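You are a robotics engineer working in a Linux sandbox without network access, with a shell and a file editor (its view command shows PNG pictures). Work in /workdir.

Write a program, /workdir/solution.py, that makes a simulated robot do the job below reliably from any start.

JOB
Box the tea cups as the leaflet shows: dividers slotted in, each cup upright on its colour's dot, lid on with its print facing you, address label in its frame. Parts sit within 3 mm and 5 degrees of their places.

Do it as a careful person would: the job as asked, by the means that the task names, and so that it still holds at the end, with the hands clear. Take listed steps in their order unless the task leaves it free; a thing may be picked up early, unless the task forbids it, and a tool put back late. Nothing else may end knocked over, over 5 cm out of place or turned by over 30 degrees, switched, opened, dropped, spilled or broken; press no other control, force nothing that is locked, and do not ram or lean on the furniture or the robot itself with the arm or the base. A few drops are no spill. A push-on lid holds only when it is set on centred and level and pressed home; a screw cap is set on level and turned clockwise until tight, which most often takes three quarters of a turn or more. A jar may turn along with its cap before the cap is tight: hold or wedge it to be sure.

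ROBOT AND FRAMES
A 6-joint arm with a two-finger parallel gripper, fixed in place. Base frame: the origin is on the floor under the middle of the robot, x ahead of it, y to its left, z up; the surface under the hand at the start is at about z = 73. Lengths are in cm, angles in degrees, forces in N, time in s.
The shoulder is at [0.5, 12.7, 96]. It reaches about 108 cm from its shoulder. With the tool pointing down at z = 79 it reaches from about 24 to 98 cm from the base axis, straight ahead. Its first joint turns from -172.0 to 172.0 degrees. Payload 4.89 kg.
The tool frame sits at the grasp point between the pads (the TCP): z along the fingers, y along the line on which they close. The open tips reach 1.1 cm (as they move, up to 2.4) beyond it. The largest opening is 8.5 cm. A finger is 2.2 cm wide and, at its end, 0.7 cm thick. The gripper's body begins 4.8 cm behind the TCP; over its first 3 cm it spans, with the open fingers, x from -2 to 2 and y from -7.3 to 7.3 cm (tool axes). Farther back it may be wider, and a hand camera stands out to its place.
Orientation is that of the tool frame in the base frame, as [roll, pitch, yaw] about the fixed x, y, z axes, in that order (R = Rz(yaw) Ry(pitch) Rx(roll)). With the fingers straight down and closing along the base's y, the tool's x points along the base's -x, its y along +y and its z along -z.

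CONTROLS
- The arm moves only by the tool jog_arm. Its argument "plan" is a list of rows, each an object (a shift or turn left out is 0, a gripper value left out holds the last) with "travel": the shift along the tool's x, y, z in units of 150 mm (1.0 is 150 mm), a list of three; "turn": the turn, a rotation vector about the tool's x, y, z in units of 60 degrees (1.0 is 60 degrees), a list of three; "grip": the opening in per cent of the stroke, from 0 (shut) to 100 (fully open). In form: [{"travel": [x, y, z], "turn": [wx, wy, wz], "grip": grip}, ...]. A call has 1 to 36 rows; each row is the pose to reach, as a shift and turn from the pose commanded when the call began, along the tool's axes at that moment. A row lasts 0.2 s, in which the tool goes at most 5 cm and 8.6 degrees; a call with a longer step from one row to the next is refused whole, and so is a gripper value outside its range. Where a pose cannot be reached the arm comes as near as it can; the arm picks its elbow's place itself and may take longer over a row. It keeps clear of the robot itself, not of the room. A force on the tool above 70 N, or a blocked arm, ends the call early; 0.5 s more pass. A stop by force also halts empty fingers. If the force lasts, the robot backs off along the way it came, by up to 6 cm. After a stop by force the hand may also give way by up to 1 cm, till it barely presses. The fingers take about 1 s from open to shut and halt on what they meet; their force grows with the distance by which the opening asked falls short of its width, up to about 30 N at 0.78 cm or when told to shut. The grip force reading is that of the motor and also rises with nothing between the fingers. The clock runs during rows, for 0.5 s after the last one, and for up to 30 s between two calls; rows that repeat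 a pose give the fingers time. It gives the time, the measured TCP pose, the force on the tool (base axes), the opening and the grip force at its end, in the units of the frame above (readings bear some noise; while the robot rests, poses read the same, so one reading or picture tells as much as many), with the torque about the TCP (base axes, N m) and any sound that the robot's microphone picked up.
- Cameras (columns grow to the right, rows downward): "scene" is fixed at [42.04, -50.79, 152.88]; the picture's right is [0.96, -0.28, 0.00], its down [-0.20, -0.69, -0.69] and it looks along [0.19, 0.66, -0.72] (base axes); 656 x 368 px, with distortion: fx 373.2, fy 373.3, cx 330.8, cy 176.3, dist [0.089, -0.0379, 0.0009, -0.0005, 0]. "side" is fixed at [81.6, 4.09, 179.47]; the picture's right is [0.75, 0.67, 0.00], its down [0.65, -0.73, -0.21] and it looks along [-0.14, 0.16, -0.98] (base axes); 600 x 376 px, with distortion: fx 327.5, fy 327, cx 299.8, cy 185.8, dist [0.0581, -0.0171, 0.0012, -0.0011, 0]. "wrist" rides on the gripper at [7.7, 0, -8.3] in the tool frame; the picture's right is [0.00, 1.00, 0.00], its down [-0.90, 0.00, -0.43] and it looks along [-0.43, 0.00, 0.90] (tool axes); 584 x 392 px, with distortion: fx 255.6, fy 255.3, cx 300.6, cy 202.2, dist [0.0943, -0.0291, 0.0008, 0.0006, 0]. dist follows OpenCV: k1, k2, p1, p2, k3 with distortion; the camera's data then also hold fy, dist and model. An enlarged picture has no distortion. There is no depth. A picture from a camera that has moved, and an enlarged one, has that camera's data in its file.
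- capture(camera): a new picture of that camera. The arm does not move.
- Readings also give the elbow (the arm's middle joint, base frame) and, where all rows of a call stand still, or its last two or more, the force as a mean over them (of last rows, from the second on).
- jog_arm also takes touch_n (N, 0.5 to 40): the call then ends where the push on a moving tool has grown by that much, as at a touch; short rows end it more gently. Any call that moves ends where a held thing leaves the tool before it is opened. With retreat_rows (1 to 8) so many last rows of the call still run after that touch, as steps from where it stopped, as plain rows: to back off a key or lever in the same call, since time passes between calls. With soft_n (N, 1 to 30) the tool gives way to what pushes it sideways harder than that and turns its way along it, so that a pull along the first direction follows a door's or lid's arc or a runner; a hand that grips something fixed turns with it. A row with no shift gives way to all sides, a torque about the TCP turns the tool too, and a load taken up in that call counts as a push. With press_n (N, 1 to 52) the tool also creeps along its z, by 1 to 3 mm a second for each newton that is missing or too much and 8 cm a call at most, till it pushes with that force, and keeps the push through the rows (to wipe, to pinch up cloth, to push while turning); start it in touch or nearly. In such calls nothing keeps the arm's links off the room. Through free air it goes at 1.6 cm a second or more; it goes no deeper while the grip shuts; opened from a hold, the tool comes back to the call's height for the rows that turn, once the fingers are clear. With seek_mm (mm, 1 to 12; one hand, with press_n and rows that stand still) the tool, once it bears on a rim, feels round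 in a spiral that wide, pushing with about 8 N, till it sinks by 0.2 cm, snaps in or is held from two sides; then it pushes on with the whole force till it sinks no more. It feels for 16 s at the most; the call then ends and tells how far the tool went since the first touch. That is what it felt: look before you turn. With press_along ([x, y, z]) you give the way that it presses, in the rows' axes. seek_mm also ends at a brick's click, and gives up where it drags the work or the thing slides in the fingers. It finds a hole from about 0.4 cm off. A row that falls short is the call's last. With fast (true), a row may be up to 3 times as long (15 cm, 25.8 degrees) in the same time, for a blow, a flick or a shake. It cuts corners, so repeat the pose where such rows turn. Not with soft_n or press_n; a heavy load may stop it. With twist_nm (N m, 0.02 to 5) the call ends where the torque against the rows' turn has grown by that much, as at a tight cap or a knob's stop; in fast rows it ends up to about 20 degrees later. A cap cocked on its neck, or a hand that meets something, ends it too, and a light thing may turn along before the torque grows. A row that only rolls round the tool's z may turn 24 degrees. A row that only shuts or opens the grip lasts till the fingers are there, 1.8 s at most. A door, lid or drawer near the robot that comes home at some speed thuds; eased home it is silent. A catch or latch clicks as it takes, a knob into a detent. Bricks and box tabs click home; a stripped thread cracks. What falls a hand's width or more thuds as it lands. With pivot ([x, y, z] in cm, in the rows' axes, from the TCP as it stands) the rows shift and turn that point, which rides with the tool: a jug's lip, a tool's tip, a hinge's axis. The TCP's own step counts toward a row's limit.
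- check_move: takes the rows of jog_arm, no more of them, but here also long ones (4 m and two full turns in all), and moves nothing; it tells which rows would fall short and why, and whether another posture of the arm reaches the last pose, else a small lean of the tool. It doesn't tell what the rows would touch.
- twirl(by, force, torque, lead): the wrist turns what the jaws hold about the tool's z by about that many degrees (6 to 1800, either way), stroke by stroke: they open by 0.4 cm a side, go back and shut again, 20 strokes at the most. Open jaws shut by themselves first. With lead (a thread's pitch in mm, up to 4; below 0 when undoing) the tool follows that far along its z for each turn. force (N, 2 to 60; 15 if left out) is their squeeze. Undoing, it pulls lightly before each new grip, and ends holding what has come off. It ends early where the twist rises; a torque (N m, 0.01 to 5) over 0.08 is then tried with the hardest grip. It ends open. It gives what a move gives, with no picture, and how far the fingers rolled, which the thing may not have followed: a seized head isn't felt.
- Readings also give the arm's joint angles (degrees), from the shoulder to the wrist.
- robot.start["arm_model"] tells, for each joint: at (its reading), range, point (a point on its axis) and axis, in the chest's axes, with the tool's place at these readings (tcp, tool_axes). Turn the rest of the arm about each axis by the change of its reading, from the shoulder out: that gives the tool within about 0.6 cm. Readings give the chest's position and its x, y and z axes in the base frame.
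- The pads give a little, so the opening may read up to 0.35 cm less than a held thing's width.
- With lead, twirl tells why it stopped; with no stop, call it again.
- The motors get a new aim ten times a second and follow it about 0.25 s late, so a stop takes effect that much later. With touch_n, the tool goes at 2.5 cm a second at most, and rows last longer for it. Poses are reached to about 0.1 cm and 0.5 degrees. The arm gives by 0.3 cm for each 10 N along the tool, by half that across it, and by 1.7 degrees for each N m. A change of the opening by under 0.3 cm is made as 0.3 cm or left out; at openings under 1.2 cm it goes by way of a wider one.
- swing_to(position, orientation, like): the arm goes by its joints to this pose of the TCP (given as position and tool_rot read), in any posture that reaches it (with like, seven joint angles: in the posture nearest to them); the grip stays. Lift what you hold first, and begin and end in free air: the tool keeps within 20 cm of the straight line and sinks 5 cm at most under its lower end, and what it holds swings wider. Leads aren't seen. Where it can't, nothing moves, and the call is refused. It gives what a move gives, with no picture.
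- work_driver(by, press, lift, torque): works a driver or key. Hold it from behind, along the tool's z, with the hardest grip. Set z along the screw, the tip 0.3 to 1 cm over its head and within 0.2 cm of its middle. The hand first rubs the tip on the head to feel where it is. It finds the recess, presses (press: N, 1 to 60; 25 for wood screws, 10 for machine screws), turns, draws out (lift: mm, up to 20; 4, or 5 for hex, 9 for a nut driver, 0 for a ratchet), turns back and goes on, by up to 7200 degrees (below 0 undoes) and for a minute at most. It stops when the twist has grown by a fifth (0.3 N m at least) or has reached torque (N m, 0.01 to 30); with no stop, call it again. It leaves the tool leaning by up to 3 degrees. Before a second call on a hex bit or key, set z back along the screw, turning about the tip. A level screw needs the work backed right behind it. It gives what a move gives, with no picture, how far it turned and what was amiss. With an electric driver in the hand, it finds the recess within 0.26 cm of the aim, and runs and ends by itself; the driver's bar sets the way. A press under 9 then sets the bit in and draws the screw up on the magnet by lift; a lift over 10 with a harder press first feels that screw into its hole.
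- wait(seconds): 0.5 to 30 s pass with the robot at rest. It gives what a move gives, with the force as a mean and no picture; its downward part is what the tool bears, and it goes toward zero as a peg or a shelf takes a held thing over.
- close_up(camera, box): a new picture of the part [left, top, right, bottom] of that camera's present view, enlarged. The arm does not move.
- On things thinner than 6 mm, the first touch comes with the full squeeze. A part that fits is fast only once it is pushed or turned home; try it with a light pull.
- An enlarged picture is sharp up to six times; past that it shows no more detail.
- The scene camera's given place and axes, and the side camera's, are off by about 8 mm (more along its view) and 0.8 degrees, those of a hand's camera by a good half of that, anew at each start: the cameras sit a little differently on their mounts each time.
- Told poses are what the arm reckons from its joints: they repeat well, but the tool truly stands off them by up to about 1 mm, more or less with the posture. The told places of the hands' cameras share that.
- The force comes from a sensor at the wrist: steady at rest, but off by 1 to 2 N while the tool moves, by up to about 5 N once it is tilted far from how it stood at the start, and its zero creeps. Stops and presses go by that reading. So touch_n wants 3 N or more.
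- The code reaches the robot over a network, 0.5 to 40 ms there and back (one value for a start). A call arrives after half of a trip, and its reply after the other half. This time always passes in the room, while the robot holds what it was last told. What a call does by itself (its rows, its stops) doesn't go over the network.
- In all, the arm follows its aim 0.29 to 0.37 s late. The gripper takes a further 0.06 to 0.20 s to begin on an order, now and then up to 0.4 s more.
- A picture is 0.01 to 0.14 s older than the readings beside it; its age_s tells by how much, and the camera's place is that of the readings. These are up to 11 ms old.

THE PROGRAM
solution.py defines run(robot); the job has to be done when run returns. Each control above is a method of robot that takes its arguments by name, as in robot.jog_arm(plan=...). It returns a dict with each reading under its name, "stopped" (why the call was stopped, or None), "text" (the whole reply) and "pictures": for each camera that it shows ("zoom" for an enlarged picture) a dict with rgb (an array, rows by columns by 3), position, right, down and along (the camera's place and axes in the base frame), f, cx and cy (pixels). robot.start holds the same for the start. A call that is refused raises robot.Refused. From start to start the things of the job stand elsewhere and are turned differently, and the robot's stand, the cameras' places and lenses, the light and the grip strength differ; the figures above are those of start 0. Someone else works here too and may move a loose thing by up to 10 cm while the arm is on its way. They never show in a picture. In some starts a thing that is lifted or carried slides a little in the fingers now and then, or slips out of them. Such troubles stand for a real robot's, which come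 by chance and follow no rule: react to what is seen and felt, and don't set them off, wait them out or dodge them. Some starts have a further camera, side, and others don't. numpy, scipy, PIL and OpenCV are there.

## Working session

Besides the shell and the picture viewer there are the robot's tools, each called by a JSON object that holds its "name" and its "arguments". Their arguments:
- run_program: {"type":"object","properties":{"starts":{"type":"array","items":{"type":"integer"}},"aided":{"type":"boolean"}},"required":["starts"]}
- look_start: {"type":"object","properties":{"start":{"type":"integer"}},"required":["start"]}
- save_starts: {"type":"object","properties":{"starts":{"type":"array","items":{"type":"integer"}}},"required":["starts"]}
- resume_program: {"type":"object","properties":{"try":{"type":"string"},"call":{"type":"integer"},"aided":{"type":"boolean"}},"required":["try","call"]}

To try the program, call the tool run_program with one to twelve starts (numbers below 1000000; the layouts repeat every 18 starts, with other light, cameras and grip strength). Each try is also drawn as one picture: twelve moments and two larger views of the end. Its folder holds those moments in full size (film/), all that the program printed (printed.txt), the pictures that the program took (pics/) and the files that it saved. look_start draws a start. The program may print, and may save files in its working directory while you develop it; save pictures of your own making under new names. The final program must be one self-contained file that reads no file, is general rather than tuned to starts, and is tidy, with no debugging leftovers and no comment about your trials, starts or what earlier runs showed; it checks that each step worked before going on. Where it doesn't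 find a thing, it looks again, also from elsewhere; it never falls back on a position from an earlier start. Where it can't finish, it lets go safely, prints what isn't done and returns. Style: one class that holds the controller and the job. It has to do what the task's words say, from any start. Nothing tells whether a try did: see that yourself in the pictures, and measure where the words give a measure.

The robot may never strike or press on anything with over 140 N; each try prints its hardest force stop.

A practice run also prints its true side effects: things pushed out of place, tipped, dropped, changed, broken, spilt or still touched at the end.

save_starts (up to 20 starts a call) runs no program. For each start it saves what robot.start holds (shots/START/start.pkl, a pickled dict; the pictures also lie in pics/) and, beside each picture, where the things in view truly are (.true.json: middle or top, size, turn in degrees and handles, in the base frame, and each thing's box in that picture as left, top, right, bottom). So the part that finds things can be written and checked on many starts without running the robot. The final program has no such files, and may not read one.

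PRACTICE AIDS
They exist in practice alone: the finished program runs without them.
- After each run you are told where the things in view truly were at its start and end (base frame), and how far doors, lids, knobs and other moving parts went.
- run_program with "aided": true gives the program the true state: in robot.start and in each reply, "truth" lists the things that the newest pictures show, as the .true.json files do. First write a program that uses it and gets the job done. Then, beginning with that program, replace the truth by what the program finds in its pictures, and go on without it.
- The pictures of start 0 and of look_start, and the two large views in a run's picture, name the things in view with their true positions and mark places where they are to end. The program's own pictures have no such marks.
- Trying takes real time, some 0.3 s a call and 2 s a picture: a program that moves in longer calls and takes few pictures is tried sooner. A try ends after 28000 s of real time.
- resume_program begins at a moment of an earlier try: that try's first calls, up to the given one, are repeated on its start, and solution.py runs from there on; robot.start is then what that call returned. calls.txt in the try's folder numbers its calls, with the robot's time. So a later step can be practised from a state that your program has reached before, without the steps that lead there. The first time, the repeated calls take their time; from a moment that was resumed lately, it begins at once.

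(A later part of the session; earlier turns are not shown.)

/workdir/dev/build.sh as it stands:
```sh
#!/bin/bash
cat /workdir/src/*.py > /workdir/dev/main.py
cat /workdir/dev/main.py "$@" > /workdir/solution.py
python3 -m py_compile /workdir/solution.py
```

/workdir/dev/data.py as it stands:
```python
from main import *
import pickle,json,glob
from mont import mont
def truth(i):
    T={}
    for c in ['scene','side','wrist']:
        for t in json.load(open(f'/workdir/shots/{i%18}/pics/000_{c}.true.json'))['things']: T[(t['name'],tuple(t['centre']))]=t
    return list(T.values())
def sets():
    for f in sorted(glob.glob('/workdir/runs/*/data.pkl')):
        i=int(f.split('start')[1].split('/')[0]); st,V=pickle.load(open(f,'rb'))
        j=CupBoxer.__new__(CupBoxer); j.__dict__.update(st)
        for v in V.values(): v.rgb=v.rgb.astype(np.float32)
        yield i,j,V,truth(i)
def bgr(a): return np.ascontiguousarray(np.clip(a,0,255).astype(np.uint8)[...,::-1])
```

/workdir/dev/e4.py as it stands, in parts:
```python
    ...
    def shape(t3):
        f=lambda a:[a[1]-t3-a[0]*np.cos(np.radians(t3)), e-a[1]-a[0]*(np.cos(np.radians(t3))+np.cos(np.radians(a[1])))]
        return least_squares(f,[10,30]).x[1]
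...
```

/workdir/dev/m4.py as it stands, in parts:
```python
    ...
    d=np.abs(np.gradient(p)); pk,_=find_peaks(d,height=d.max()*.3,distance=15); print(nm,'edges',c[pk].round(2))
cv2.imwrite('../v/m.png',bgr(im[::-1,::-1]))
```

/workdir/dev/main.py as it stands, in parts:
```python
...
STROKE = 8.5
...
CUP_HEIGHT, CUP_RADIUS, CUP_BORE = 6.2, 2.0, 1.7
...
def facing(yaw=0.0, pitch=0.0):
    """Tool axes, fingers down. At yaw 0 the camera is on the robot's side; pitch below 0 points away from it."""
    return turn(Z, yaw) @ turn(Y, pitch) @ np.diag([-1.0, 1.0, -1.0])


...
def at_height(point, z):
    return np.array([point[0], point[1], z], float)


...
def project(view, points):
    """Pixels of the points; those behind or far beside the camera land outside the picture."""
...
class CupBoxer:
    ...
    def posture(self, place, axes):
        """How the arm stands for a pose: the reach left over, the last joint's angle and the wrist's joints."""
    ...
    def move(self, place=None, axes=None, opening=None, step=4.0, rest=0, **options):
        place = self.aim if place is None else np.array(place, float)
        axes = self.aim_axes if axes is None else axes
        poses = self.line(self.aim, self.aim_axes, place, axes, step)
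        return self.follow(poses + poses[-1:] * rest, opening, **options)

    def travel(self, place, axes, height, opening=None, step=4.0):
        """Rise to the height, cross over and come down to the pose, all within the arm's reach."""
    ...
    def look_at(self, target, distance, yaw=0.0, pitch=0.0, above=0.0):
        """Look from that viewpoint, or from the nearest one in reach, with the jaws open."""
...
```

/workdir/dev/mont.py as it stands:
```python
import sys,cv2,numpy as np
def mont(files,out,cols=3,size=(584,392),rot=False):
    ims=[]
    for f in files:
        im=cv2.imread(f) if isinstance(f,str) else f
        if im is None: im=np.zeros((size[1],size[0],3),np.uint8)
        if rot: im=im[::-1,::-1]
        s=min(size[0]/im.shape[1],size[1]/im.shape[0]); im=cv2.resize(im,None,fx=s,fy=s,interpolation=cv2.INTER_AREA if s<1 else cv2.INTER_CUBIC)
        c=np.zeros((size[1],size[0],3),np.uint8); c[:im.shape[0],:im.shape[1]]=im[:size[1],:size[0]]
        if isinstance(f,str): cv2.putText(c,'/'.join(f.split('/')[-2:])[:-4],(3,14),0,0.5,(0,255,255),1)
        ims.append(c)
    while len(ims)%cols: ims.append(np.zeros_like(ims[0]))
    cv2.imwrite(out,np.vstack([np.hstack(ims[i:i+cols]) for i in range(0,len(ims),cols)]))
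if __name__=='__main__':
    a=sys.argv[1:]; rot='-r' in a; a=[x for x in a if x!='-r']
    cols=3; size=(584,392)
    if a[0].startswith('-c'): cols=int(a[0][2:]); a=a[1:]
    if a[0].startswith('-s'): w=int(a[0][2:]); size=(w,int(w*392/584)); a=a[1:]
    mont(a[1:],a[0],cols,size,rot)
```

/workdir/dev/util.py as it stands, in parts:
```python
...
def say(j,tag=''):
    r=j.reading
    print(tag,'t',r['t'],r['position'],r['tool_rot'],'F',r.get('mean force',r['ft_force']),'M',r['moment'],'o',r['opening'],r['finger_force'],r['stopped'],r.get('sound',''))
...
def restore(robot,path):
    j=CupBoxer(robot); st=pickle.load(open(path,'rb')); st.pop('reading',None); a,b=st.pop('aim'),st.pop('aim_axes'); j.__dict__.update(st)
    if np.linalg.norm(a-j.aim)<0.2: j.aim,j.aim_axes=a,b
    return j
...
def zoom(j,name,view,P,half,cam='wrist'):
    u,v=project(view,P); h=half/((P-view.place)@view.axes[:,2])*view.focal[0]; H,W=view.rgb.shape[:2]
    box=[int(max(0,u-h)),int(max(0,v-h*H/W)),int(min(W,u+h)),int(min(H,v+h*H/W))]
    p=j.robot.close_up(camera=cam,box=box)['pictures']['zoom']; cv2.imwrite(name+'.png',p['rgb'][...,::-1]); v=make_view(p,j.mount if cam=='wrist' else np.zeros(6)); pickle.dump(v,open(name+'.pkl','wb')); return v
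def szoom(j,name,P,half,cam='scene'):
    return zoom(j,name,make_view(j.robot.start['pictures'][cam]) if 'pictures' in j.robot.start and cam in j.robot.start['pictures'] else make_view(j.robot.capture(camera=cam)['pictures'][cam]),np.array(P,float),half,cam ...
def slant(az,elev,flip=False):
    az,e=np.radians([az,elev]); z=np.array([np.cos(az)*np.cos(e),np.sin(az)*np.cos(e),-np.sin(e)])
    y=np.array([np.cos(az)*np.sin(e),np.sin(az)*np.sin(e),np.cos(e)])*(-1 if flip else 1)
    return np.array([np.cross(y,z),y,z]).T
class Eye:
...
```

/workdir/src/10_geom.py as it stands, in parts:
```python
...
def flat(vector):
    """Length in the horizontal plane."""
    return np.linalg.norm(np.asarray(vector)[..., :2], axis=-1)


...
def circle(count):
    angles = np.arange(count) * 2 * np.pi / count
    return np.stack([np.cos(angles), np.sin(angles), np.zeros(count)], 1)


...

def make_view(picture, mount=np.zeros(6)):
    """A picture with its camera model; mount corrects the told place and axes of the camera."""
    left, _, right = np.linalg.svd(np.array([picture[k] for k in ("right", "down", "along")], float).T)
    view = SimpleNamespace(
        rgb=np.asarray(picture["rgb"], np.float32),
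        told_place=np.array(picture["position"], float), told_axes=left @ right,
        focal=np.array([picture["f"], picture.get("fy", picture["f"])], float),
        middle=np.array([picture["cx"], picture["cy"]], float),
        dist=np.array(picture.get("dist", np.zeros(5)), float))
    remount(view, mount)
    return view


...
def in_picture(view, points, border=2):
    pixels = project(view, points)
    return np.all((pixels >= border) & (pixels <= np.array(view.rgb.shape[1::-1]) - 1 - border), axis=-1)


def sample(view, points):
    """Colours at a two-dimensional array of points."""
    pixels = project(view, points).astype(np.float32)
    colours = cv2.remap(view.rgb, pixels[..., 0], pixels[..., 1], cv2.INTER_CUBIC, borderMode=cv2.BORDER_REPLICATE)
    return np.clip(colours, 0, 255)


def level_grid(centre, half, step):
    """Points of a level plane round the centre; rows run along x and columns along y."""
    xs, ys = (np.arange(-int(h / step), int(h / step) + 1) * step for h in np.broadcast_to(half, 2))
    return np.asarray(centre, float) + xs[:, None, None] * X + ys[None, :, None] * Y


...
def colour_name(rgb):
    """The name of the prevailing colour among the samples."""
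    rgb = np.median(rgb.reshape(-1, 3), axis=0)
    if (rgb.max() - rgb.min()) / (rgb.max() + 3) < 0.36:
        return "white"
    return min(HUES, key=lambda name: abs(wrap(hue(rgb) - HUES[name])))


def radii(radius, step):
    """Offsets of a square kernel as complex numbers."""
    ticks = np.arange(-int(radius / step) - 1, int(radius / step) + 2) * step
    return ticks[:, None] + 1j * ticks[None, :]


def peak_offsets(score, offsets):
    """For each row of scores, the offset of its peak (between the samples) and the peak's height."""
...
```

{"name": "resume_program", "arguments": {"try": "013_start0", "call": 147}}

```text
start 0: the program ran to its end; ended at 221 s after 40 calls; force stops 0; side effects: none; picture: runs/014_start0/film.png
truly, at the start (base frame, cm): long divider middle [55.0, 18.0, 75.5], turned -90.0 degrees; short divider middle [67.5, -12.0, 75.5], turned -90.0 degrees; short divider middle [72.0, -12.0, 75.5], turned -90.0 degrees; short divider middle [76.5, -12.0, 75.5], turned -90.0 degrees; short divider middle [81.0, -12.0, 75.5], turned -90.0 degrees; blue tea cup middle [61.6, 8.8, 76.1], turned 17.0 degrees; green tea cup middle [62.6, 32.5, 76.1], turned -168.0 degrees; yellow tea cup middle [60.2, 24.6, 76.1], turned 45.0 degrees; red tea cup middle [54.4, 36.4, 76.1], turned -79.0 degrees; white tea cup middle [67.7, 50.1, 76.1], turned 64.0 degrees; yellow tea cup middle [71.0, 30.6, 76.1], turned 104.0 degrees; red tea cup middle [48.1, 27.6, 76.1], turned -131.0 degrees; white tea cup middle [88.9, 45.8, 76.1], turned -142.0 degrees; blue tea cup middle [59.2, 45.9, 76.1], turned 154.0 degrees; green tea cup middle [80.8, 34.0, 76.1], turned -167.0 degrees; gift box lid middle [55.2, -13.0, 77.8],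 turned -84.0 degrees
truly, at the end (base frame, cm): blue tea cup middle [61.6, 8.8, 76.1], turned 17.0 degrees; green tea cup middle [62.6, 32.5, 76.1], turned -168.0 degrees; yellow tea cup middle [60.2, 24.6, 76.1], turned 45.0 degrees; red tea cup middle [54.4, 36.4, 76.1], turned -79.0 degrees; white tea cup middle [67.7, 50.1, 76.1], turned 64.0 degrees; yellow tea cup middle [71.0, 30.6, 76.1], turned 104.0 degrees; red tea cup middle [48.1, 27.6, 76.1], turned -131.0 degrees; white tea cup middle [88.9, 45.8, 76.1], turned -142.0 degrees; blue tea cup middle [59.2, 45.9, 76.1], turned 154.0 degrees; green tea cup middle [80.8, 34.0, 76.1], turned -167.0 degrees; gift box lid middle [72.5, 12.2, 79.0], turned -90.0 degrees; white address label middle [72.2, 4.1, 81.0], turned -92.0 degrees; gift box middle [72.5, 12.1, 75.6], turned -90.0 degrees; cup set leaflet middle [93.4, 4.8, 86.3], turned -88.0 degrees
a t 196.4 [72.58, 4.78, 94.74] [151.6, -0.5, -1.9] F [0.2, -0.2, -1.9] M [-0.14, 0.05, -0.03] o 0.03 23.6 None 
b t 201.6 [72.43, 5.53, 89.01] [151.6, -0.5, -1.9] F [-0.18, -0.55, -1.82] M [-0.06, 0.0, 0.01] o 0.03 22.4 None 
c t 203.5 [72.43, 6.24, 88.08] [151.6, -0.5, -1.9] F [-0.56, -0.78, -1.65] M [-0.06, -0.04, 0.02] o 0.03 22.0 None 
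d t 205.4 [72.47, 6.77, 87.1] [151.6, -0.5, -1.9] F [-0.37, -0.54, -1.83] M [-0.12, -0.04, 0.02] o 0.03 22.2 None 
e t 207.4 [72.46, 7.08, 86.1] [151.6, -0.5, -1.9] F [-0.41, -0.67, -1.4] M [0.02, -0.02, 0.02] o 0.03 22.9 None 
f t 209.1 [72.5, 7.21, 85.61] [151.7, -0.5, -1.9] F [-0.32, -0.44, -2.06] M [-0.01, -0.02, 0.02] o 0.03 22.5 None 
g t 210.8 [72.49, 7.26, 85.16] [151.7, -0.5, -1.9] F [-0.1, 0.11, -1.72] M [-0.12, 0.05, -0.01] o 0.03 22.9 None 
h t 212.7 [72.44, 6.76, 85.54] [151.8, 0.0, 0.2] F [0.05, -0.25, -2.41] M [-0.14, -0.02, -0.01] o 1.41 0.0 None 
i t 214.5 [72.46, 6.86, 85.75] [151.8, 0.0, 0.2] F [-0.57, -1.01, -2.24] M [-0.05, 0.0, 0.01] o 1.41 0.1 None 
j t 216.2 [72.47, 6.94, 86.04] [151.8, 0.0, 0.2] F [-0.07, -0.74, -2.79] M [-0.07, 0.04, -0.03] o 1.41 0.0 None 
k t 218.5 [72.56, 7.2, 86.55] [151.8, 0.0, 0.2] F [-0.39, -0.88, -2.26] M [-0.04, -0.04, 0.02] o 1.41 0.0 None 
l t 221.2 [72.53, 7.2, 89.51] [151.8, 0.0, 0.2] F [-0.4, -1.2, -2.5] M [-0.05, -0.03, -0.02] o 1.41 0.1 None
```

```bash
cd /workdir && R=runs/014_start0; python3 dev/mont.py -c5 -s380 v/m.png $R/{b,c,d,e,g}w.png $R/{b,c,d,e,g}s.png $R/{h,i,j,k,l}w.png $R/{h,i,j,k,l}s.png
```

```text
(no output)
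```

View /workdir/v/m.png

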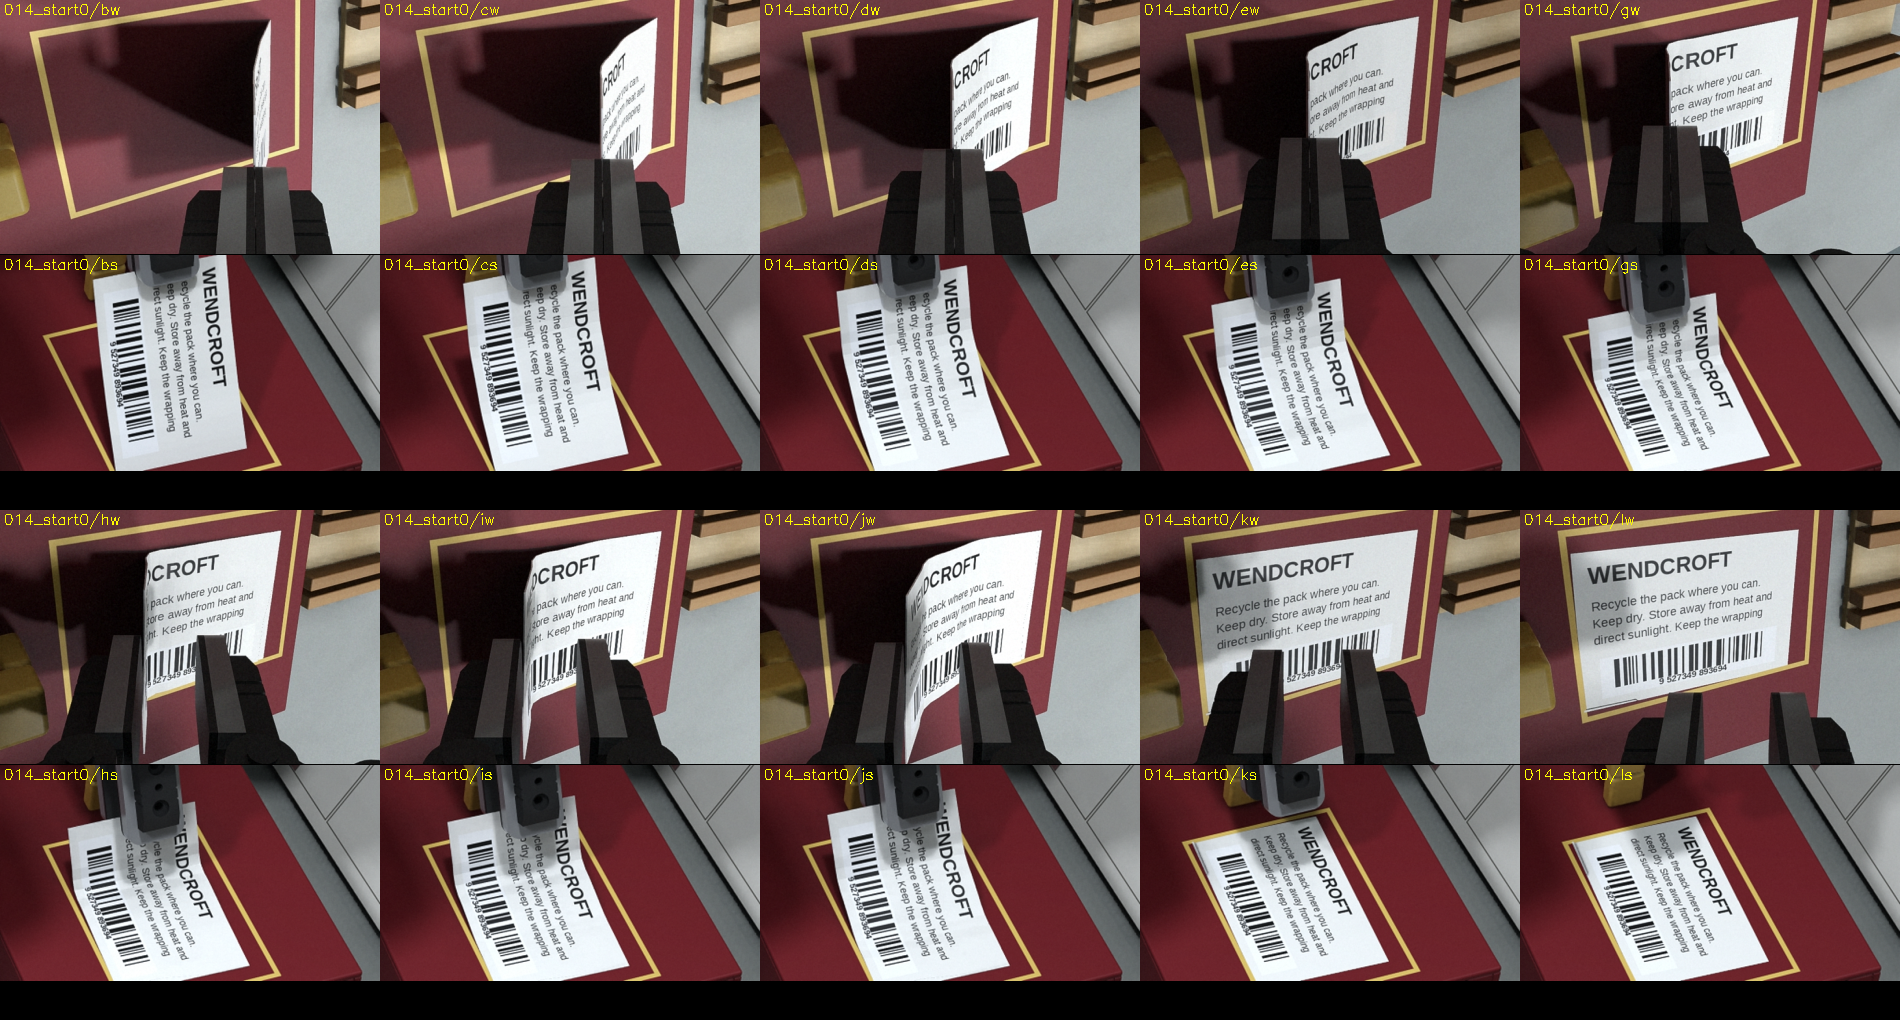

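```bash
cd /workdir && tail -1 runs/014_start0/calls.txt; cat > dev/e5.py <<'EOF'
def run(robot):
    j=restore(robot,'/workdir/runs/014_start0/state.pkl'); T=j.table; eye=Eye(j)
    top=T+8.13; C=np.array([72.2,4.1,top])
    def view(n):
        v=j.look_at(C,15,0,25); zoom(j,n,v,C,5.5); szoom(j,n+'s',C,6)
    view('a')
    R=facing(0)
    for n,dy in zip('bcd',(-2.6,0,2.6)):
        p=C+[0,dy,2.4]
        j.travel(p+Z*.5,R,T+15,0)
        j.move(p-Z*.5,step=.3,touch_n=4,free=False); say(j,'touch')
        j.move(rest=8,press_n=10,free=False); say(j,'press')
        j.move(j.aim+Z*3); view(n)
EOF
dev/build.sh dev/util.py dev/e5.py
```

```text
187 221.3 s close_up
```

{"name": "resume_program", "arguments": {"try": "014_start0", "call": 187}}

```text
start 0: the program ran to its end; ended at 257 s after 35 calls; force stops 0; side effects: none; picture: runs/015_start0/film.png
truly, at the start (base frame, cm): long divider middle [55.0, 18.0, 75.5], turned -90.0 degrees; short divider middle [67.5, -12.0, 75.5], turned -90.0 degrees; short divider middle [72.0, -12.0, 75.5], turned -90.0 degrees; short divider middle [76.5, -12.0, 75.5], turned -90.0 degrees; short divider middle [81.0, -12.0, 75.5], turned -90.0 degrees; blue tea cup middle [61.6, 8.8, 76.1], turned 17.0 degrees; green tea cup middle [62.6, 32.5, 76.1], turned -168.0 degrees; yellow tea cup middle [60.2, 24.6, 76.1], turned 45.0 degrees; red tea cup middle [54.4, 36.4, 76.1], turned -79.0 degrees; white tea cup middle [67.7, 50.1, 76.1], turned 64.0 degrees; yellow tea cup middle [71.0, 30.6, 76.1], turned 104.0 degrees; red tea cup middle [48.1, 27.6, 76.1], turned -131.0 degrees; white tea cup middle [88.9, 45.8, 76.1], turned -142.0 degrees; blue tea cup middle [59.2, 45.9, 76.1], turned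 154.0 degrees; green tea cup middle [80.8, 34.0, 76.1], turned -167.0 degrees; gift box lid middle [55.2, -13.0, 77.8], turned -84.0 degrees
truly, at the end (base frame, cm): blue tea cup middle [61.6, 8.8, 76.1], turned 17.0 degrees; green tea cup middle [62.6, 32.5, 76.1], turned -168.0 degrees; yellow tea cup middle [60.2, 24.6, 76.1], turned 45.0 degrees; red tea cup middle [54.4, 36.4, 76.1], turned -79.0 degrees; white tea cup middle [67.7, 50.1, 76.1], turned 64.0 degrees; yellow tea cup middle [71.0, 30.6, 76.1], turned 104.0 degrees; red tea cup middle [48.1, 27.6, 76.1], turned -131.0 degrees; white tea cup middle [88.9, 45.8, 76.1], turned -142.0 degrees; blue tea cup middle [59.2, 45.9, 76.1], turned 154.0 degrees; green tea cup middle [80.8, 34.0, 76.1], turned -167.0 degrees; gift box lid middle [72.6, 12.1, 79.0], turned -90.0 degrees; white address label middle [72.3, 4.0, 81.0], turned -92.0 degrees; gift box middle [72.5, 12.1, 75.6], turned -90.0 degrees; cup set leaflet middle [93.4, 4.8, 86.3], turned -88.0 degrees; grooved post middle [53.5, -34.0, 79.5], turned -90.0 degrees
touch t 232.0 [72.16, 1.46, 83.46] [179.8, 0.2, -180.0] F [0.9, -0.1, 0.2] M [0.0, 0.12, 0.01] o 0.0 19.9 stopped in row 4: the force on the tool changed by as much as was asked; the commanded pose now lies on the row's line, as far along as the tool got 
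press t 234.4 [72.19, 1.46, 83.43] [179.8, 0.2, -180.0] F [-1.23, -0.24, 9.27] M [0.07, 0.25, 0.02] o 0.0 19.8 None 
touch t 241.4 [72.23, 4.14, 83.47] [180.0, -0.2, 179.9] F [1.4, 0.4, 0.9] M [-0.07, 0.15, 0.01] o 0.0 20.1 stopped in row 4: the force on the tool changed by as much as was asked; the commanded pose now lies on the row's line, as far along as the tool got 
press t 243.9 [72.24, 4.09, 83.46] [180.0, 0.0, 179.9] F [-0.16, 0.39, 9.19] M [-0.14, 0.2, 0.01] o 0.0 20.0 None 
touch t 251.0 [72.26, 6.75, 83.47] [-179.9, 0.1, 179.9] F [0.8, 0.7, 1.7] M [-0.08, 0.13, 0.01] o 0.0 20.2 stopped in row 4: the force on the tool changed by as much as was asked; the commanded pose now lies on the row's line, as far along as the tool got 
press t 253.4 [72.27, 6.74, 83.43] [-179.9, 0.1, 179.9] F [-1.09, 0.55, 9.07] M [-0.06, 0.17, 0.02] o 0.0 19.9 None
```

```bash
cd /workdir && R=runs/015_start0; python3 dev/mont.py -c3 v/m.png $R/{a,b,d}.png $R/{a,b,d}s.png
```

```text
(no output)
```

View /workdir/v/m.png

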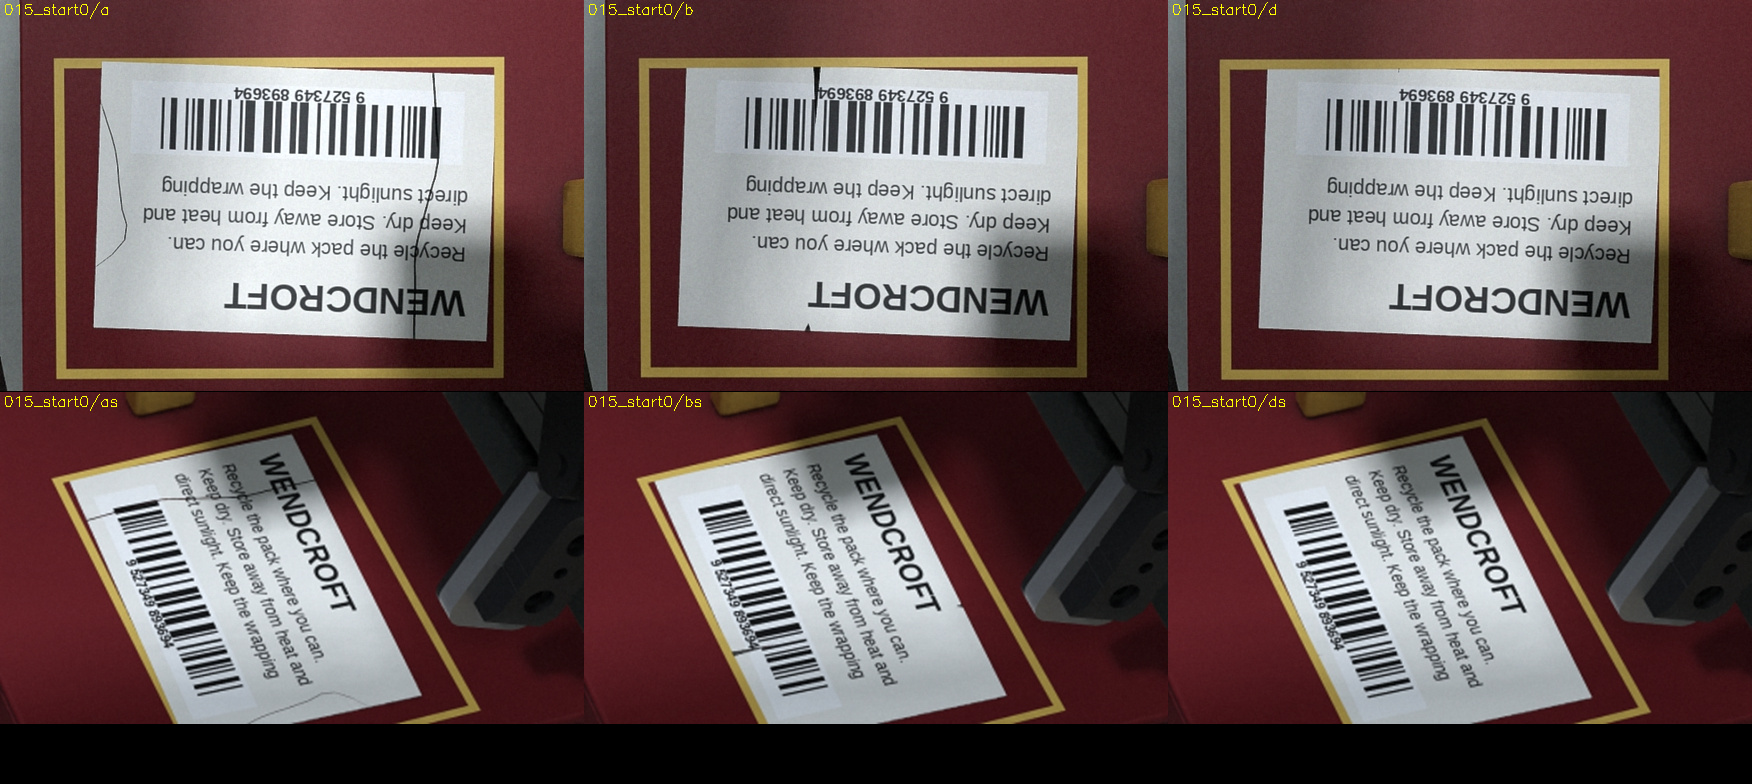

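```bash
cd /workdir/dev && cat > m5.py <<'EOF'
from data import *
exec(open('util.py').read())
j=next(sets())[1]
for i in range(18):
    T=truth(i); L=[t for t in T if t['name']=='long divider'][0]['centre']; B=np.array([L[0]+17.5,L[1]-6,73])
    out=[]
    for flip in (False,True):
        a=j.posture(B+[-1,-35,5.8],slant(0,45,flip)); b=j.posture(B+[0,-5,12.5],slant(-90,62,flip)); c=j.posture(B+[0,-7,17],slant(-90,62,flip))
        out+=[round(a.roll),round(a.spare,1),round(b.roll),round(b.spare,1),round(c.spare,1),'|']
    cups=np.array([t['centre'] for t in T if 'cup' in t['name'] and 'tea' in t['name']])
    print(i,B[:2],*out,len(cups),[ (round(c[0]-B[0]),round(c[1]-B[1])) for c in cups if c[0]-B[0]>6])
EOF
python3 m5.py; grep -h -o '"name": "[^"]*"' ../shots/*/pics/*.true.json | sort | uniq -c
```

```text
0 [72.5 12. ] 59 37.4 -175 22.9 22.5 | -121 37.4 5 22.9 22.5 | 10 [(16, 34), (8, 22)]
1 [82.5 27. ] 75 31.2 -164 8.2 8.2 | -105 31.2 16 8.2 8.2 | 10 []
2 [ 72.5 -28. ] 37 12.3 148 22.2 20.7 | -143 12.3 -32 22.2 20.7 | 10 [(8, 18), (18, 29)]
3 [77.5 12. ] 62 32.5 -176 18.1 17.7 | -118 32.5 4 18.1 17.7 | 10 [(16, 32)]
4 [82.5 17. ] 68 29.2 -172 11.9 11.6 | -112 29.2 8 11.9 11.6 | 10 [(14, 23)]
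5 [67.5 27. ] 69 46.5 -160 21.6 21.5 | -111 46.5 20 21.6 21.5 | 10 [(23, 26)]
6 [67.5 12. ] 56 42.1 -175 27.7 27.2 | -124 42.1 5 27.7 27.2 | 10 [(21, 25), (12, 22), (14, 31), (7, 36)]
7 [72.5 22. ] 67 40.5 -166 19.4 19.2 | -113 40.5 14 19.4 19.2 | 10 [(10, 35)]
8 [87.5  7. ] 64 21.1 180 9.4 8.9 | -116 21.1 0 9.4 8.9 | 10 [(6, 34)]
9 [72.5 17. ] 63 39.1 -170 21.3 21.0 | -117 39.1 10 21.3 21.0 | 10 [(22, 30)]
10 [82.5 17. ] 68 29.2 -172 11.9 11.6 | -112 29.2 8 11.9 11.6 | 10 [(7, 38), (11, 18), (12, 12), (16, 32)]
11 [77.5 17. ] 66 34.2 -171 16.6 16.3 | -114 34.2 9 16.6 16.3 | 10 [(6, 29), (20, 24)]
12 [87.5 22. ] 73 25.4 -168 5.5 5.3 | -107 25.4 12 5.5 5.3 | 10 []
13 [77.5 27. ] 73 36.3 -163 12.8 12.7 | -107 36.3 17 12.8 12.7 | 10 [(13, 31)]
14 [82.5 22. ] 71 30.4 -168 10.2 10.0 | -109 30.4 12 10.2 10.0 | 10 [(10, 30)]
15 [82.5 17. ] 68 29.2 -172 11.9 11.6 | -112 29.2 8 11.9 11.6 | 10 [(19, 28), (12, 32)]
16 [72.5 12. ] 59 37.4 -175 22.9 22.5 | -121 37.4 5 22.9 22.5 | 10 [(14, 31)]
17 [82.5 12. ] 65 27.7 -176 13.3 12.9 | -115 27.7 4 13.3 12.9 | 10 [(9, 20)]
    108 "name": "blue tea cup"
     54 "name": "gift box lid"
    108 "name": "green tea cup"
     54 "name": "long divider"
    108 "name": "red tea cup"
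    216 "name": "short divider"
    108 "name": "white tea cup"
    108 "name": "yellow tea cup"
```

```bash
cd /workdir/dev && cat > m6.py <<'EOF'
from data import *
ims=[]
for i,j,V,T in sets():
    v=V['lid']; im=bgr(v.rgb); B=at_height(j.box,j.table)
    for z,c in ((0,(0,255,0)),(13,(0,0,255))):
        p=project(v,B+np.array([[x,-45,z] for x in range(-20,12)])).astype(np.int32); cv2.polylines(im,[p],False,c,1)
    cv2.putText(im,str(i),(5,20),0,.7,(0,255,255),2); ims.append(im[60:,:330])
mont(ims,'../v/m.png',5,(360,360))
EOF
python3 m6.py
```

```text
(no output)
```

View /workdir/v/m.png

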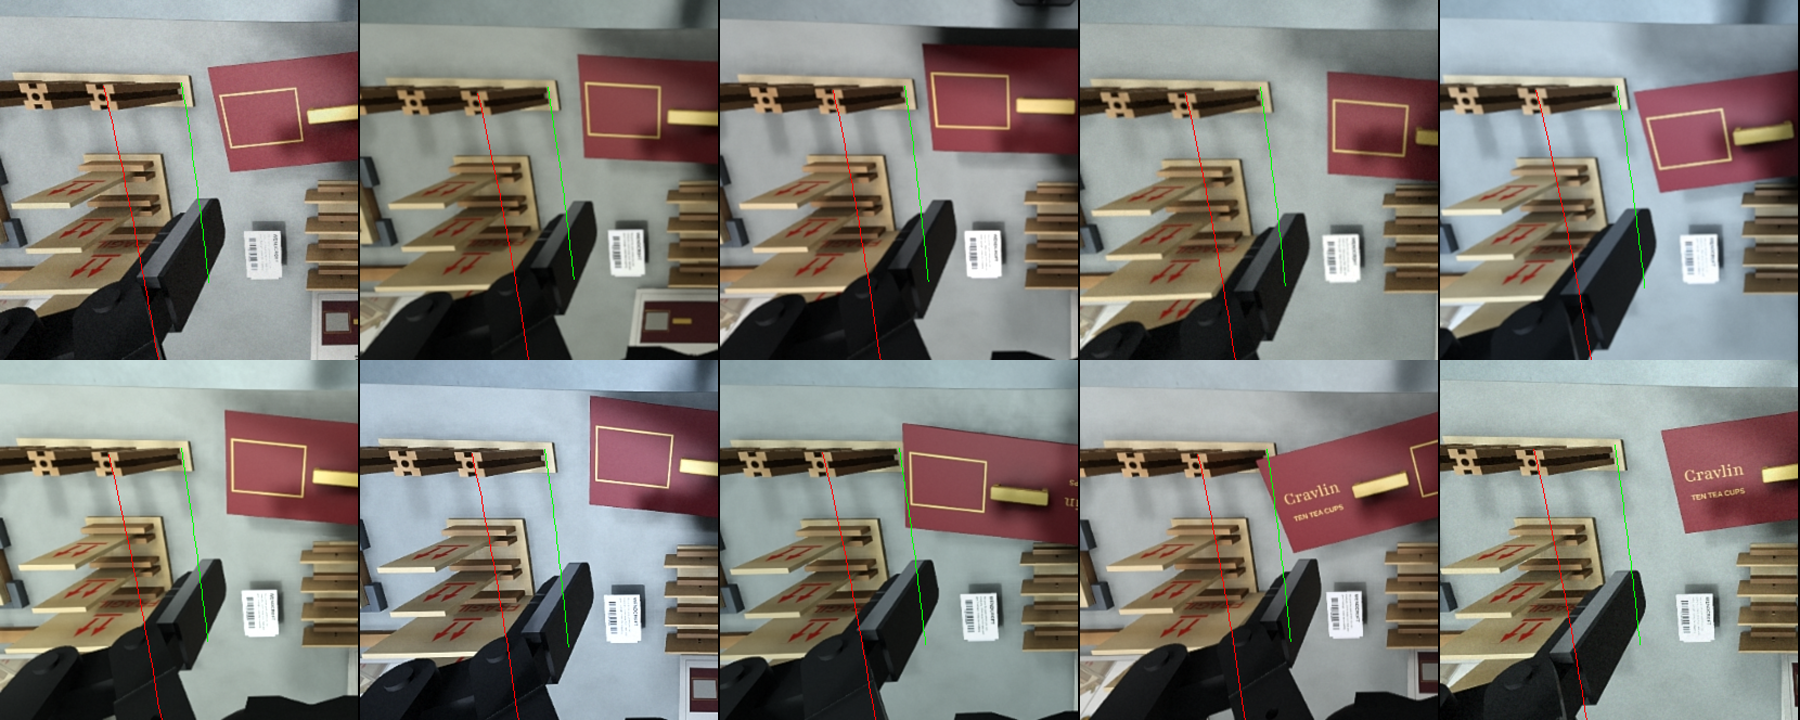

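```bash
cd /workdir && cat > src/12_fit.py <<'EOF'
def shows(view, points):
    """Whether the points lie in the picture and clear of the fingers."""
    local = (np.asarray(points, float) - view.place) @ view.axes
    across, down = (local[..., k] / np.maximum(local[..., 2], 1e-3) for k in (0, 1))
    return in_picture(view, points) & ((down < 0.08 + 0.006 * view.opening) | (np.abs(across) < view.opening / 24))


def light(rgb):
    return np.log(rgb + 12)


def any_edge(rgb, step):
    """How fast the colour changes along each row of samples, which lie so many pixels apart."""
    return np.linalg.norm(ndimage.gaussian_filter1d(light(rgb), 0.7 / step, 1, order=1, mode="nearest"), axis=-1) / step


def fit_outline(views, model, state, reaches, response=any_edge, weights=None):
    """Fit a model's edges to the pictures. The model gives points and tangents for a state.

    Returns the state and the share of the model's visible points that found an edge where the fit puts it.
    """
    start = state = np.array(state, float)
    weights = np.full(len(state), 0.05) if weights is None else np.asarray(weights)
    for reach in reaches:
        points, tangents = model(state)
        marks, count = [], 0
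        for view in views:
            index = np.flatnonzero(shows(view, points))
            if len(index) < 3:
                continue
            pixels = project(view, points[index])
            normals = (project(view, points[index] + 0.01 * tangents[index]) - pixels)[:, ::-1] * [-1, 1]
            normals /= np.linalg.norm(normals, axis=1, keepdims=True) + 1e-12
            scale = view.focal[0] / np.median((points[index] - view.place) @ view.axes[:, 2])
            span = max(reach * scale, 1.2)
            offsets = np.linspace(-span - 3, span + 3, 61)
            rays = (pixels[:, None] + normals[:, None] * offsets[None, :, None]).astype(np.float32)
            rgb = cv2.remap(view.rgb, rays[..., 0], rays[..., 1], cv2.INTER_CUBIC, borderMode=cv2.BORDER_REPLICATE)
            inside = np.abs(offsets) <= span
            shift, strength = peak_offsets(response(np.clip(rgb, 0, 255), offsets[1] - offsets[0])[:, inside],
                                           offsets[inside])
            found = (strength > 0.04) & (np.abs(shift) < 0.95 * span)
            marks.append((view, index[found], (pixels + normals * shift[:, None])[found], normals[found], scale))
            count += len(index)
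        if count == 0 or sum(len(mark[1]) for mark in marks) < 2 * len(state):
            return state, 0.0

        def misfit(state):
            points = model(state)[0]
            return np.concatenate([np.sum((project(view, points[index]) - pixels) * normals, 1) / scale
                                   for view, index, pixels, normals, scale in marks] + [weights * (state - start)])

        fit = least_squares(misfit, state, loss="cauchy", f_scale=reach / 5, diff_step=None)
        state = fit.x
    limits = np.concatenate([np.full(len(mark[1]), max(0.05, 0.6 / mark[4])) for mark in marks])
    return state, np.sum(np.abs(fit.fun[:len(limits)]) < limits) / count


def edge_field(rgb):
    """The direction of the edges in a picture as doubled angles, of length near 1 where an edge is clear."""
    logs = ndimage.gaussian_filter(light(rgb), (0.8, 0.8, 0))
    slopes = np.gradient(logs, axis=0) + 1j * np.gradient(logs, axis=1)
    return np.sum(slopes ** 2, -1) / (np.sum(np.abs(slopes) ** 2, -1) + 0.04 ** 2)


def peaks(score, least, spacing):
    """Indices of the local maxima above the least score, the highest first."""
    found = np.argwhere((score == ndimage.maximum_filter(score, spacing)) & (score > least))
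    return sorted(map(tuple, found), key=lambda index: -score[index])


def rim_outline(centre, axes=np.eye(3)):
    rays = circle(36) @ axes.T
    tangents = np.cross(axes[:, 2], rays)
    return np.concatenate([centre + rays * CUP_BORE, centre + rays * CUP_RADIUS]), np.concatenate([tangents] * 2)


def find_cups(views, centre, half):
    """Upright cups whose rims lie at the centre's height, as places of the rims and colours."""
    step = 0.1
    grid = level_grid(centre, half, step)
    offsets = radii(CUP_RADIUS + 0.3, step)
    ring = sum(np.exp(-((np.abs(offsets) - radius) / 0.1) ** 2) for radius in (CUP_BORE, CUP_RADIUS))
    kernel = ring / ring.sum() * np.exp(-2j * np.angle(offsets))
    total, seen = np.zeros(grid.shape[:2]), np.full(grid.shape[:2], 1e-3)
    for view in views:
        clear = ndimage.minimum_filter(shows(view, grid), int(3.6 / step), mode="nearest")
        weight = clear * ((view.place[2] - centre[2]) / np.linalg.norm(grid - view.place, axis=-1)) ** 3
        total += weight * fftconvolve(edge_field(sample(view, grid)), kernel, "same").real
        seen += weight
    cups = []
    for index in peaks(total / seen, 0.25, int(6 / step))[:30]:
        watching = [view for view in views if shows(view, rim_outline(grid[index])[0]).mean() > 0.8]
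        place, share = fit_outline(watching, lambda p: rim_outline(at_height(p, centre[2])), grid[index][:2], (0.15, 0.1))
        place = at_height(place, centre[2])
        if share > 0.3:
            rim = place + circle(24)[None] * (CUP_BORE + CUP_RADIUS) / 2
            colour = colour_name(np.array([sample(view, rim) for view in watching]))
            cups.append(SimpleNamespace(place=place, colour=colour, share=share, score=(total / seen)[index], n=len(watching)))
    return cups


EOF
python3 - <<'EOF'
import re
p='/workdir/src/10_geom.py'; s=open(p).read()
s=s.replace('def make_view(picture, mount=np.zeros(6)):','def make_view(picture, mount=np.zeros(6), opening=STROKE):')
s=s.replace('''        rgb=np.asarray(picture["rgb"], np.float32),
''','''        rgb=np.asarray(picture["rgb"], np.float32), opening=opening,
''')
open(p,'w').write(s)
p='/workdir/dev/data.py'; s=open(p).read()
s=s.replace("v.rgb=v.rgb.astype(np.float32)","v.rgb=v.rgb.astype(np.float32); v.opening=8.5")
open(p,'w').write(s)
EOF
dev/build.sh; cd dev; cat > t1.py <<'EOF'
from data import *
import time
for i,j,V,T in sets():
    t=time.time(); cups=find_cups(list(V.values()),at_height(j.box,j.table+6.2),(32,45)); dt=time.time()-t
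    tr=[t for t in T if 'tea cup' in t['name']]; good=[];bad=[]
    for c in cups:
        k=min(tr,key=lambda t:flat(np.array(t['centre'])-c.place)); d=flat(np.array(k['centre'])-c.place)
        if d<.6: good.append((c.score,c.share,d,k['name'].startswith(c.colour),c.n))
        else: bad.append(((c.place-j.box)[:2].round(0).tolist(),round(c.score,2),round(c.share,2),c.n))
    g=np.array(good); print(i,round(dt,1),len(g),'min score %.2f share %.2f maxd %.2f col %d minn %d'%(g[:,0].min(),g[:,1].min(),g[:,2].max(),g[:,3].sum(),g[:,4].min()),bad)
EOF
python3 t1.py
```

```text
0 2.4 10 min score 0.83 share 0.33 maxd 0.41 col 10 minn 2 [([29.0, -14.0], np.float64(0.35), np.float64(0.35), 1), ([-18.0, -31.0], np.float64(0.35), np.float64(0.32), 1), ([12.0, -25.0], np.float64(0.32), np.float64(0.32), 3), ([13.0, -10.0], np.float64(0.31), np.float64(0.36), 1), ([-19.0, -44.0], np.float64(0.29), np.float64(0.46), 1), ([25.0, -17.0], np.float64(0.28), np.float64(0.32), 1), ([-17.0, -36.0], np.float64(0.28), np.float64(0.36), 1), ([-20.0, -37.0], np.float64(0.27), np.float64(0.31), 1), ([13.0, -16.0], np.float64(0.26), np.float64(0.35), 2), ([5.0, -26.0], np.float64(0.25), np.float64(0.32), 4), ([30.0, -32.0], np.float64(0.25), np.float64(0.33), 1), ([20.0, -11.0], np.float64(0.25), np.float64(0.31), 2)]
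10 2.3 10 min score 0.81 share 0.38 maxd 0.31 col 10 minn 2 [([14.0, -16.0], np.float64(0.39), np.float64(0.31), 2), ([13.0, -31.0], np.float64(0.32), np.float64(0.36), 4), ([-20.0, -44.0], np.float64(0.3), np.float64(0.36), 1), ([23.0, -33.0], np.float64(0.29), np.float64(0.39), 1), ([32.0, -21.0], np.float64(0.28), np.float64(0.36), 1)]
5 2.3 10 min score 0.77 share 0.40 maxd 0.14 col 10 minn 2 [([3.0, -8.0], np.float64(0.37), np.float64(0.36), 3), ([1.0, -26.0], np.float64(0.32), np.float64(0.31), 4), ([13.0, -3.0], np.float64(0.3), np.float64(0.33), 4), ([-19.0, -29.0], np.float64(0.3), np.float64(0.39), 1), ([-25.0, -36.0], np.float64(0.27), np.float64(0.44), 1)]
12 2.3 10 min score 0.80 share 0.35 maxd 0.23 col 10 minn 2 [([-17.0, -28.0], np.float64(0.36), np.float64(0.35), 1), ([2.0, -9.0], np.float64(0.35), np.float64(0.31), 2), ([22.0, -18.0], np.float64(0.35), np.float64(0.4), 1), ([-17.0, -33.0], np.float64(0.31), np.float64(0.33), 1), ([-12.0, -34.0], np.float64(0.3), np.float64(0.31), 1), ([17.0, -14.0], np.float64(0.27), np.float64(0.33), 1)]
13 2.3 10 min score 0.83 share 0.34 maxd 0.14 col 10 minn 2 [([3.0, -8.0], np.float64(0.38), np.float64(0.33), 2), ([13.0, -2.0], np.float64(0.33), np.float64(0.33), 4), ([15.0, -16.0], np.float64(0.33), np.float64(0.36), 2), ([-13.0, -32.0], np.float64(0.32), np.float64(0.31), 1), ([-14.0, -28.0], np.float64(0.31), np.float64(0.39), 1), ([-19.0, -44.0], np.float64(0.29), np.float64(0.49), 1), ([28.0, -0.0], np.float64(0.27), np.float64(0.31), 2)]
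15 2.3 10 min score 0.82 share 0.32 maxd 0.29 col 10 minn 2 [([13.0, -18.0], np.float64(0.37), np.float64(0.34), 3), ([13.0, -4.0], np.float64(0.33), np.float64(0.35), 4), ([-13.0, -30.0], np.float64(0.27), np.float64(0.36), 1), ([32.0, -23.0], np.float64(0.26), np.float64(0.35), 1)]
17 2.3 10 min score 0.81 share 0.31 maxd 0.17 col 10 minn 2 [([-18.0, -30.0], np.float64(0.3), np.float64(0.31), 1), ([13.0, -24.0], np.float64(0.3), np.float64(0.38), 3), ([32.0, 5.0], np.float64(0.28), np.float64(0.44), 1), ([-14.0, -30.0], np.float64(0.27), np.float64(0.51), 1), ([23.0, -21.0], np.float64(0.26), np.float64(0.33), 2), ([32.0, -30.0], np.float64(0.26), np.float64(0.38), 1), ([-19.0, -44.0], np.float64(0.26), np.float64(0.38), 1)]
2 2.3 10 min score 0.85 share 0.32 maxd 0.11 col 10 minn 2 [([14.0, -13.0], np.float64(0.34), np.float64(0.3), 2), ([-15.0, -31.0], np.float64(0.32), np.float64(0.38), 1), ([-14.0, -27.0], np.float64(0.29), np.float64(0.39), 2), ([-12.0, -41.0], np.float64(0.27), np.float64(0.31), 1), ([29.0, -9.0], np.float64(0.26), np.float64(0.35), 1), ([-19.0, -44.0], np.float64(0.26), np.float64(0.4), 1)]
4 2.3 10 min score 0.83 share 0.33 maxd 0.26 col 10 minn 2 [([30.0, -11.0], np.float64(0.33), np.float64(0.32), 1), ([29.0, -14.0], np.float64(0.29), np.float64(0.43), 1), ([-15.0, -31.0], np.float64(0.25), np.float64(0.4), 1), ([30.0, 7.0], np.float64(0.25), np.float64(0.31), 2)]
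8 2.4 10 min score 0.83 share 0.32 maxd 0.16 col 10 minn 2 [([13.0, -4.0], np.float64(0.31), np.float64(0.39), 4), ([14.0, -10.0], np.float64(0.31), np.float64(0.42), 2), ([14.0, 2.0], np.float64(0.27), np.float64(0.31), 4), ([13.0, -19.0], np.float64(0.27), np.float64(0.34), 3), ([-20.0, -17.0], np.float64(0.25), np.float64(0.33), 2), ([-19.0, -44.0], np.float64(0.25), np.float64(0.31), 1)]
```

```bash
cd /workdir/dev; cat > t2.py <<'EOF'
from data import *
ims=[]
for i,j,V,T in sets():
    if i not in (0,5,13): continue
    tr=[t for t in T if 'tea cup' in t['name']]
    for t in tr[:4]:
        c=at_height(t['centre'],j.table+6.2)
        W=[v for v in V.values() if shows(v,rim_outline(c)[0]).mean()>0.9]
        def model(p):
            r=circle(36); tg=np.cross(Z,r)
            return np.concatenate([p[:3]+r*p[3],p[:3]+r*p[4]]),np.concatenate([tg,tg])
        s,sh=fit_outline(W,model,[*c,1.7,2.0],(0.15,0.12,0.1))
        print(i,t['name'],len(W),(s[:3]-c).round(2),s[3:].round(2),round(sh,2))
        for v in W[:3]:
            g=level_grid(c,3,0.025); im=bgr(sample(v,g))
            for r in (1.7,2.0): 
                for p in circle(24)*r: cv2.circle(im,(int(120+p[1]/0.025),int(120+p[0]/.025)),1,(0,255,0),-1)
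            ims.append(im)
mont(ims[:32],'../v/m.png',8,(240,240))
EOF
python3 t2.py
```

```text
0 blue tea cup 3 [ 0.02  0.13 -0.13] [1.74 1.75] 0.67
0 green tea cup 2 [0.07 0.08 0.03] [1.75 1.75] 0.93
0 yellow tea cup 4 [0.03 0.1  0.08] [1.77 1.78] 0.79
0 red tea cup 4 [0.07 0.15 0.09] [1.77 1.78] 0.79
5 blue tea cup 5 [0.02 0.02 0.04] [1.74 2.06] 0.63
5 green tea cup 4 [-0.03  0.03  0.06] [1.76 1.76] 0.93
5 yellow tea cup 3 [-0.03  0.02  0.08] [1.76 2.11] 0.71
5 red tea cup 2 [-0.09  0.01  0.15] [1.73 1.73] 0.97
13 blue tea cup 3 [-0.04  0.01  0.16] [1.74 2.07] 0.81
13 green tea cup 4 [-0.04 -0.14  0.15] [1.73 1.73] 0.83
13 yellow tea cup 2 [-0.06 -0.02  0.08] [1.71 1.71] 1.0
13 red tea cup 3 [-0.06 -0.02 -0.  ] [1.71 1.71] 0.85
```

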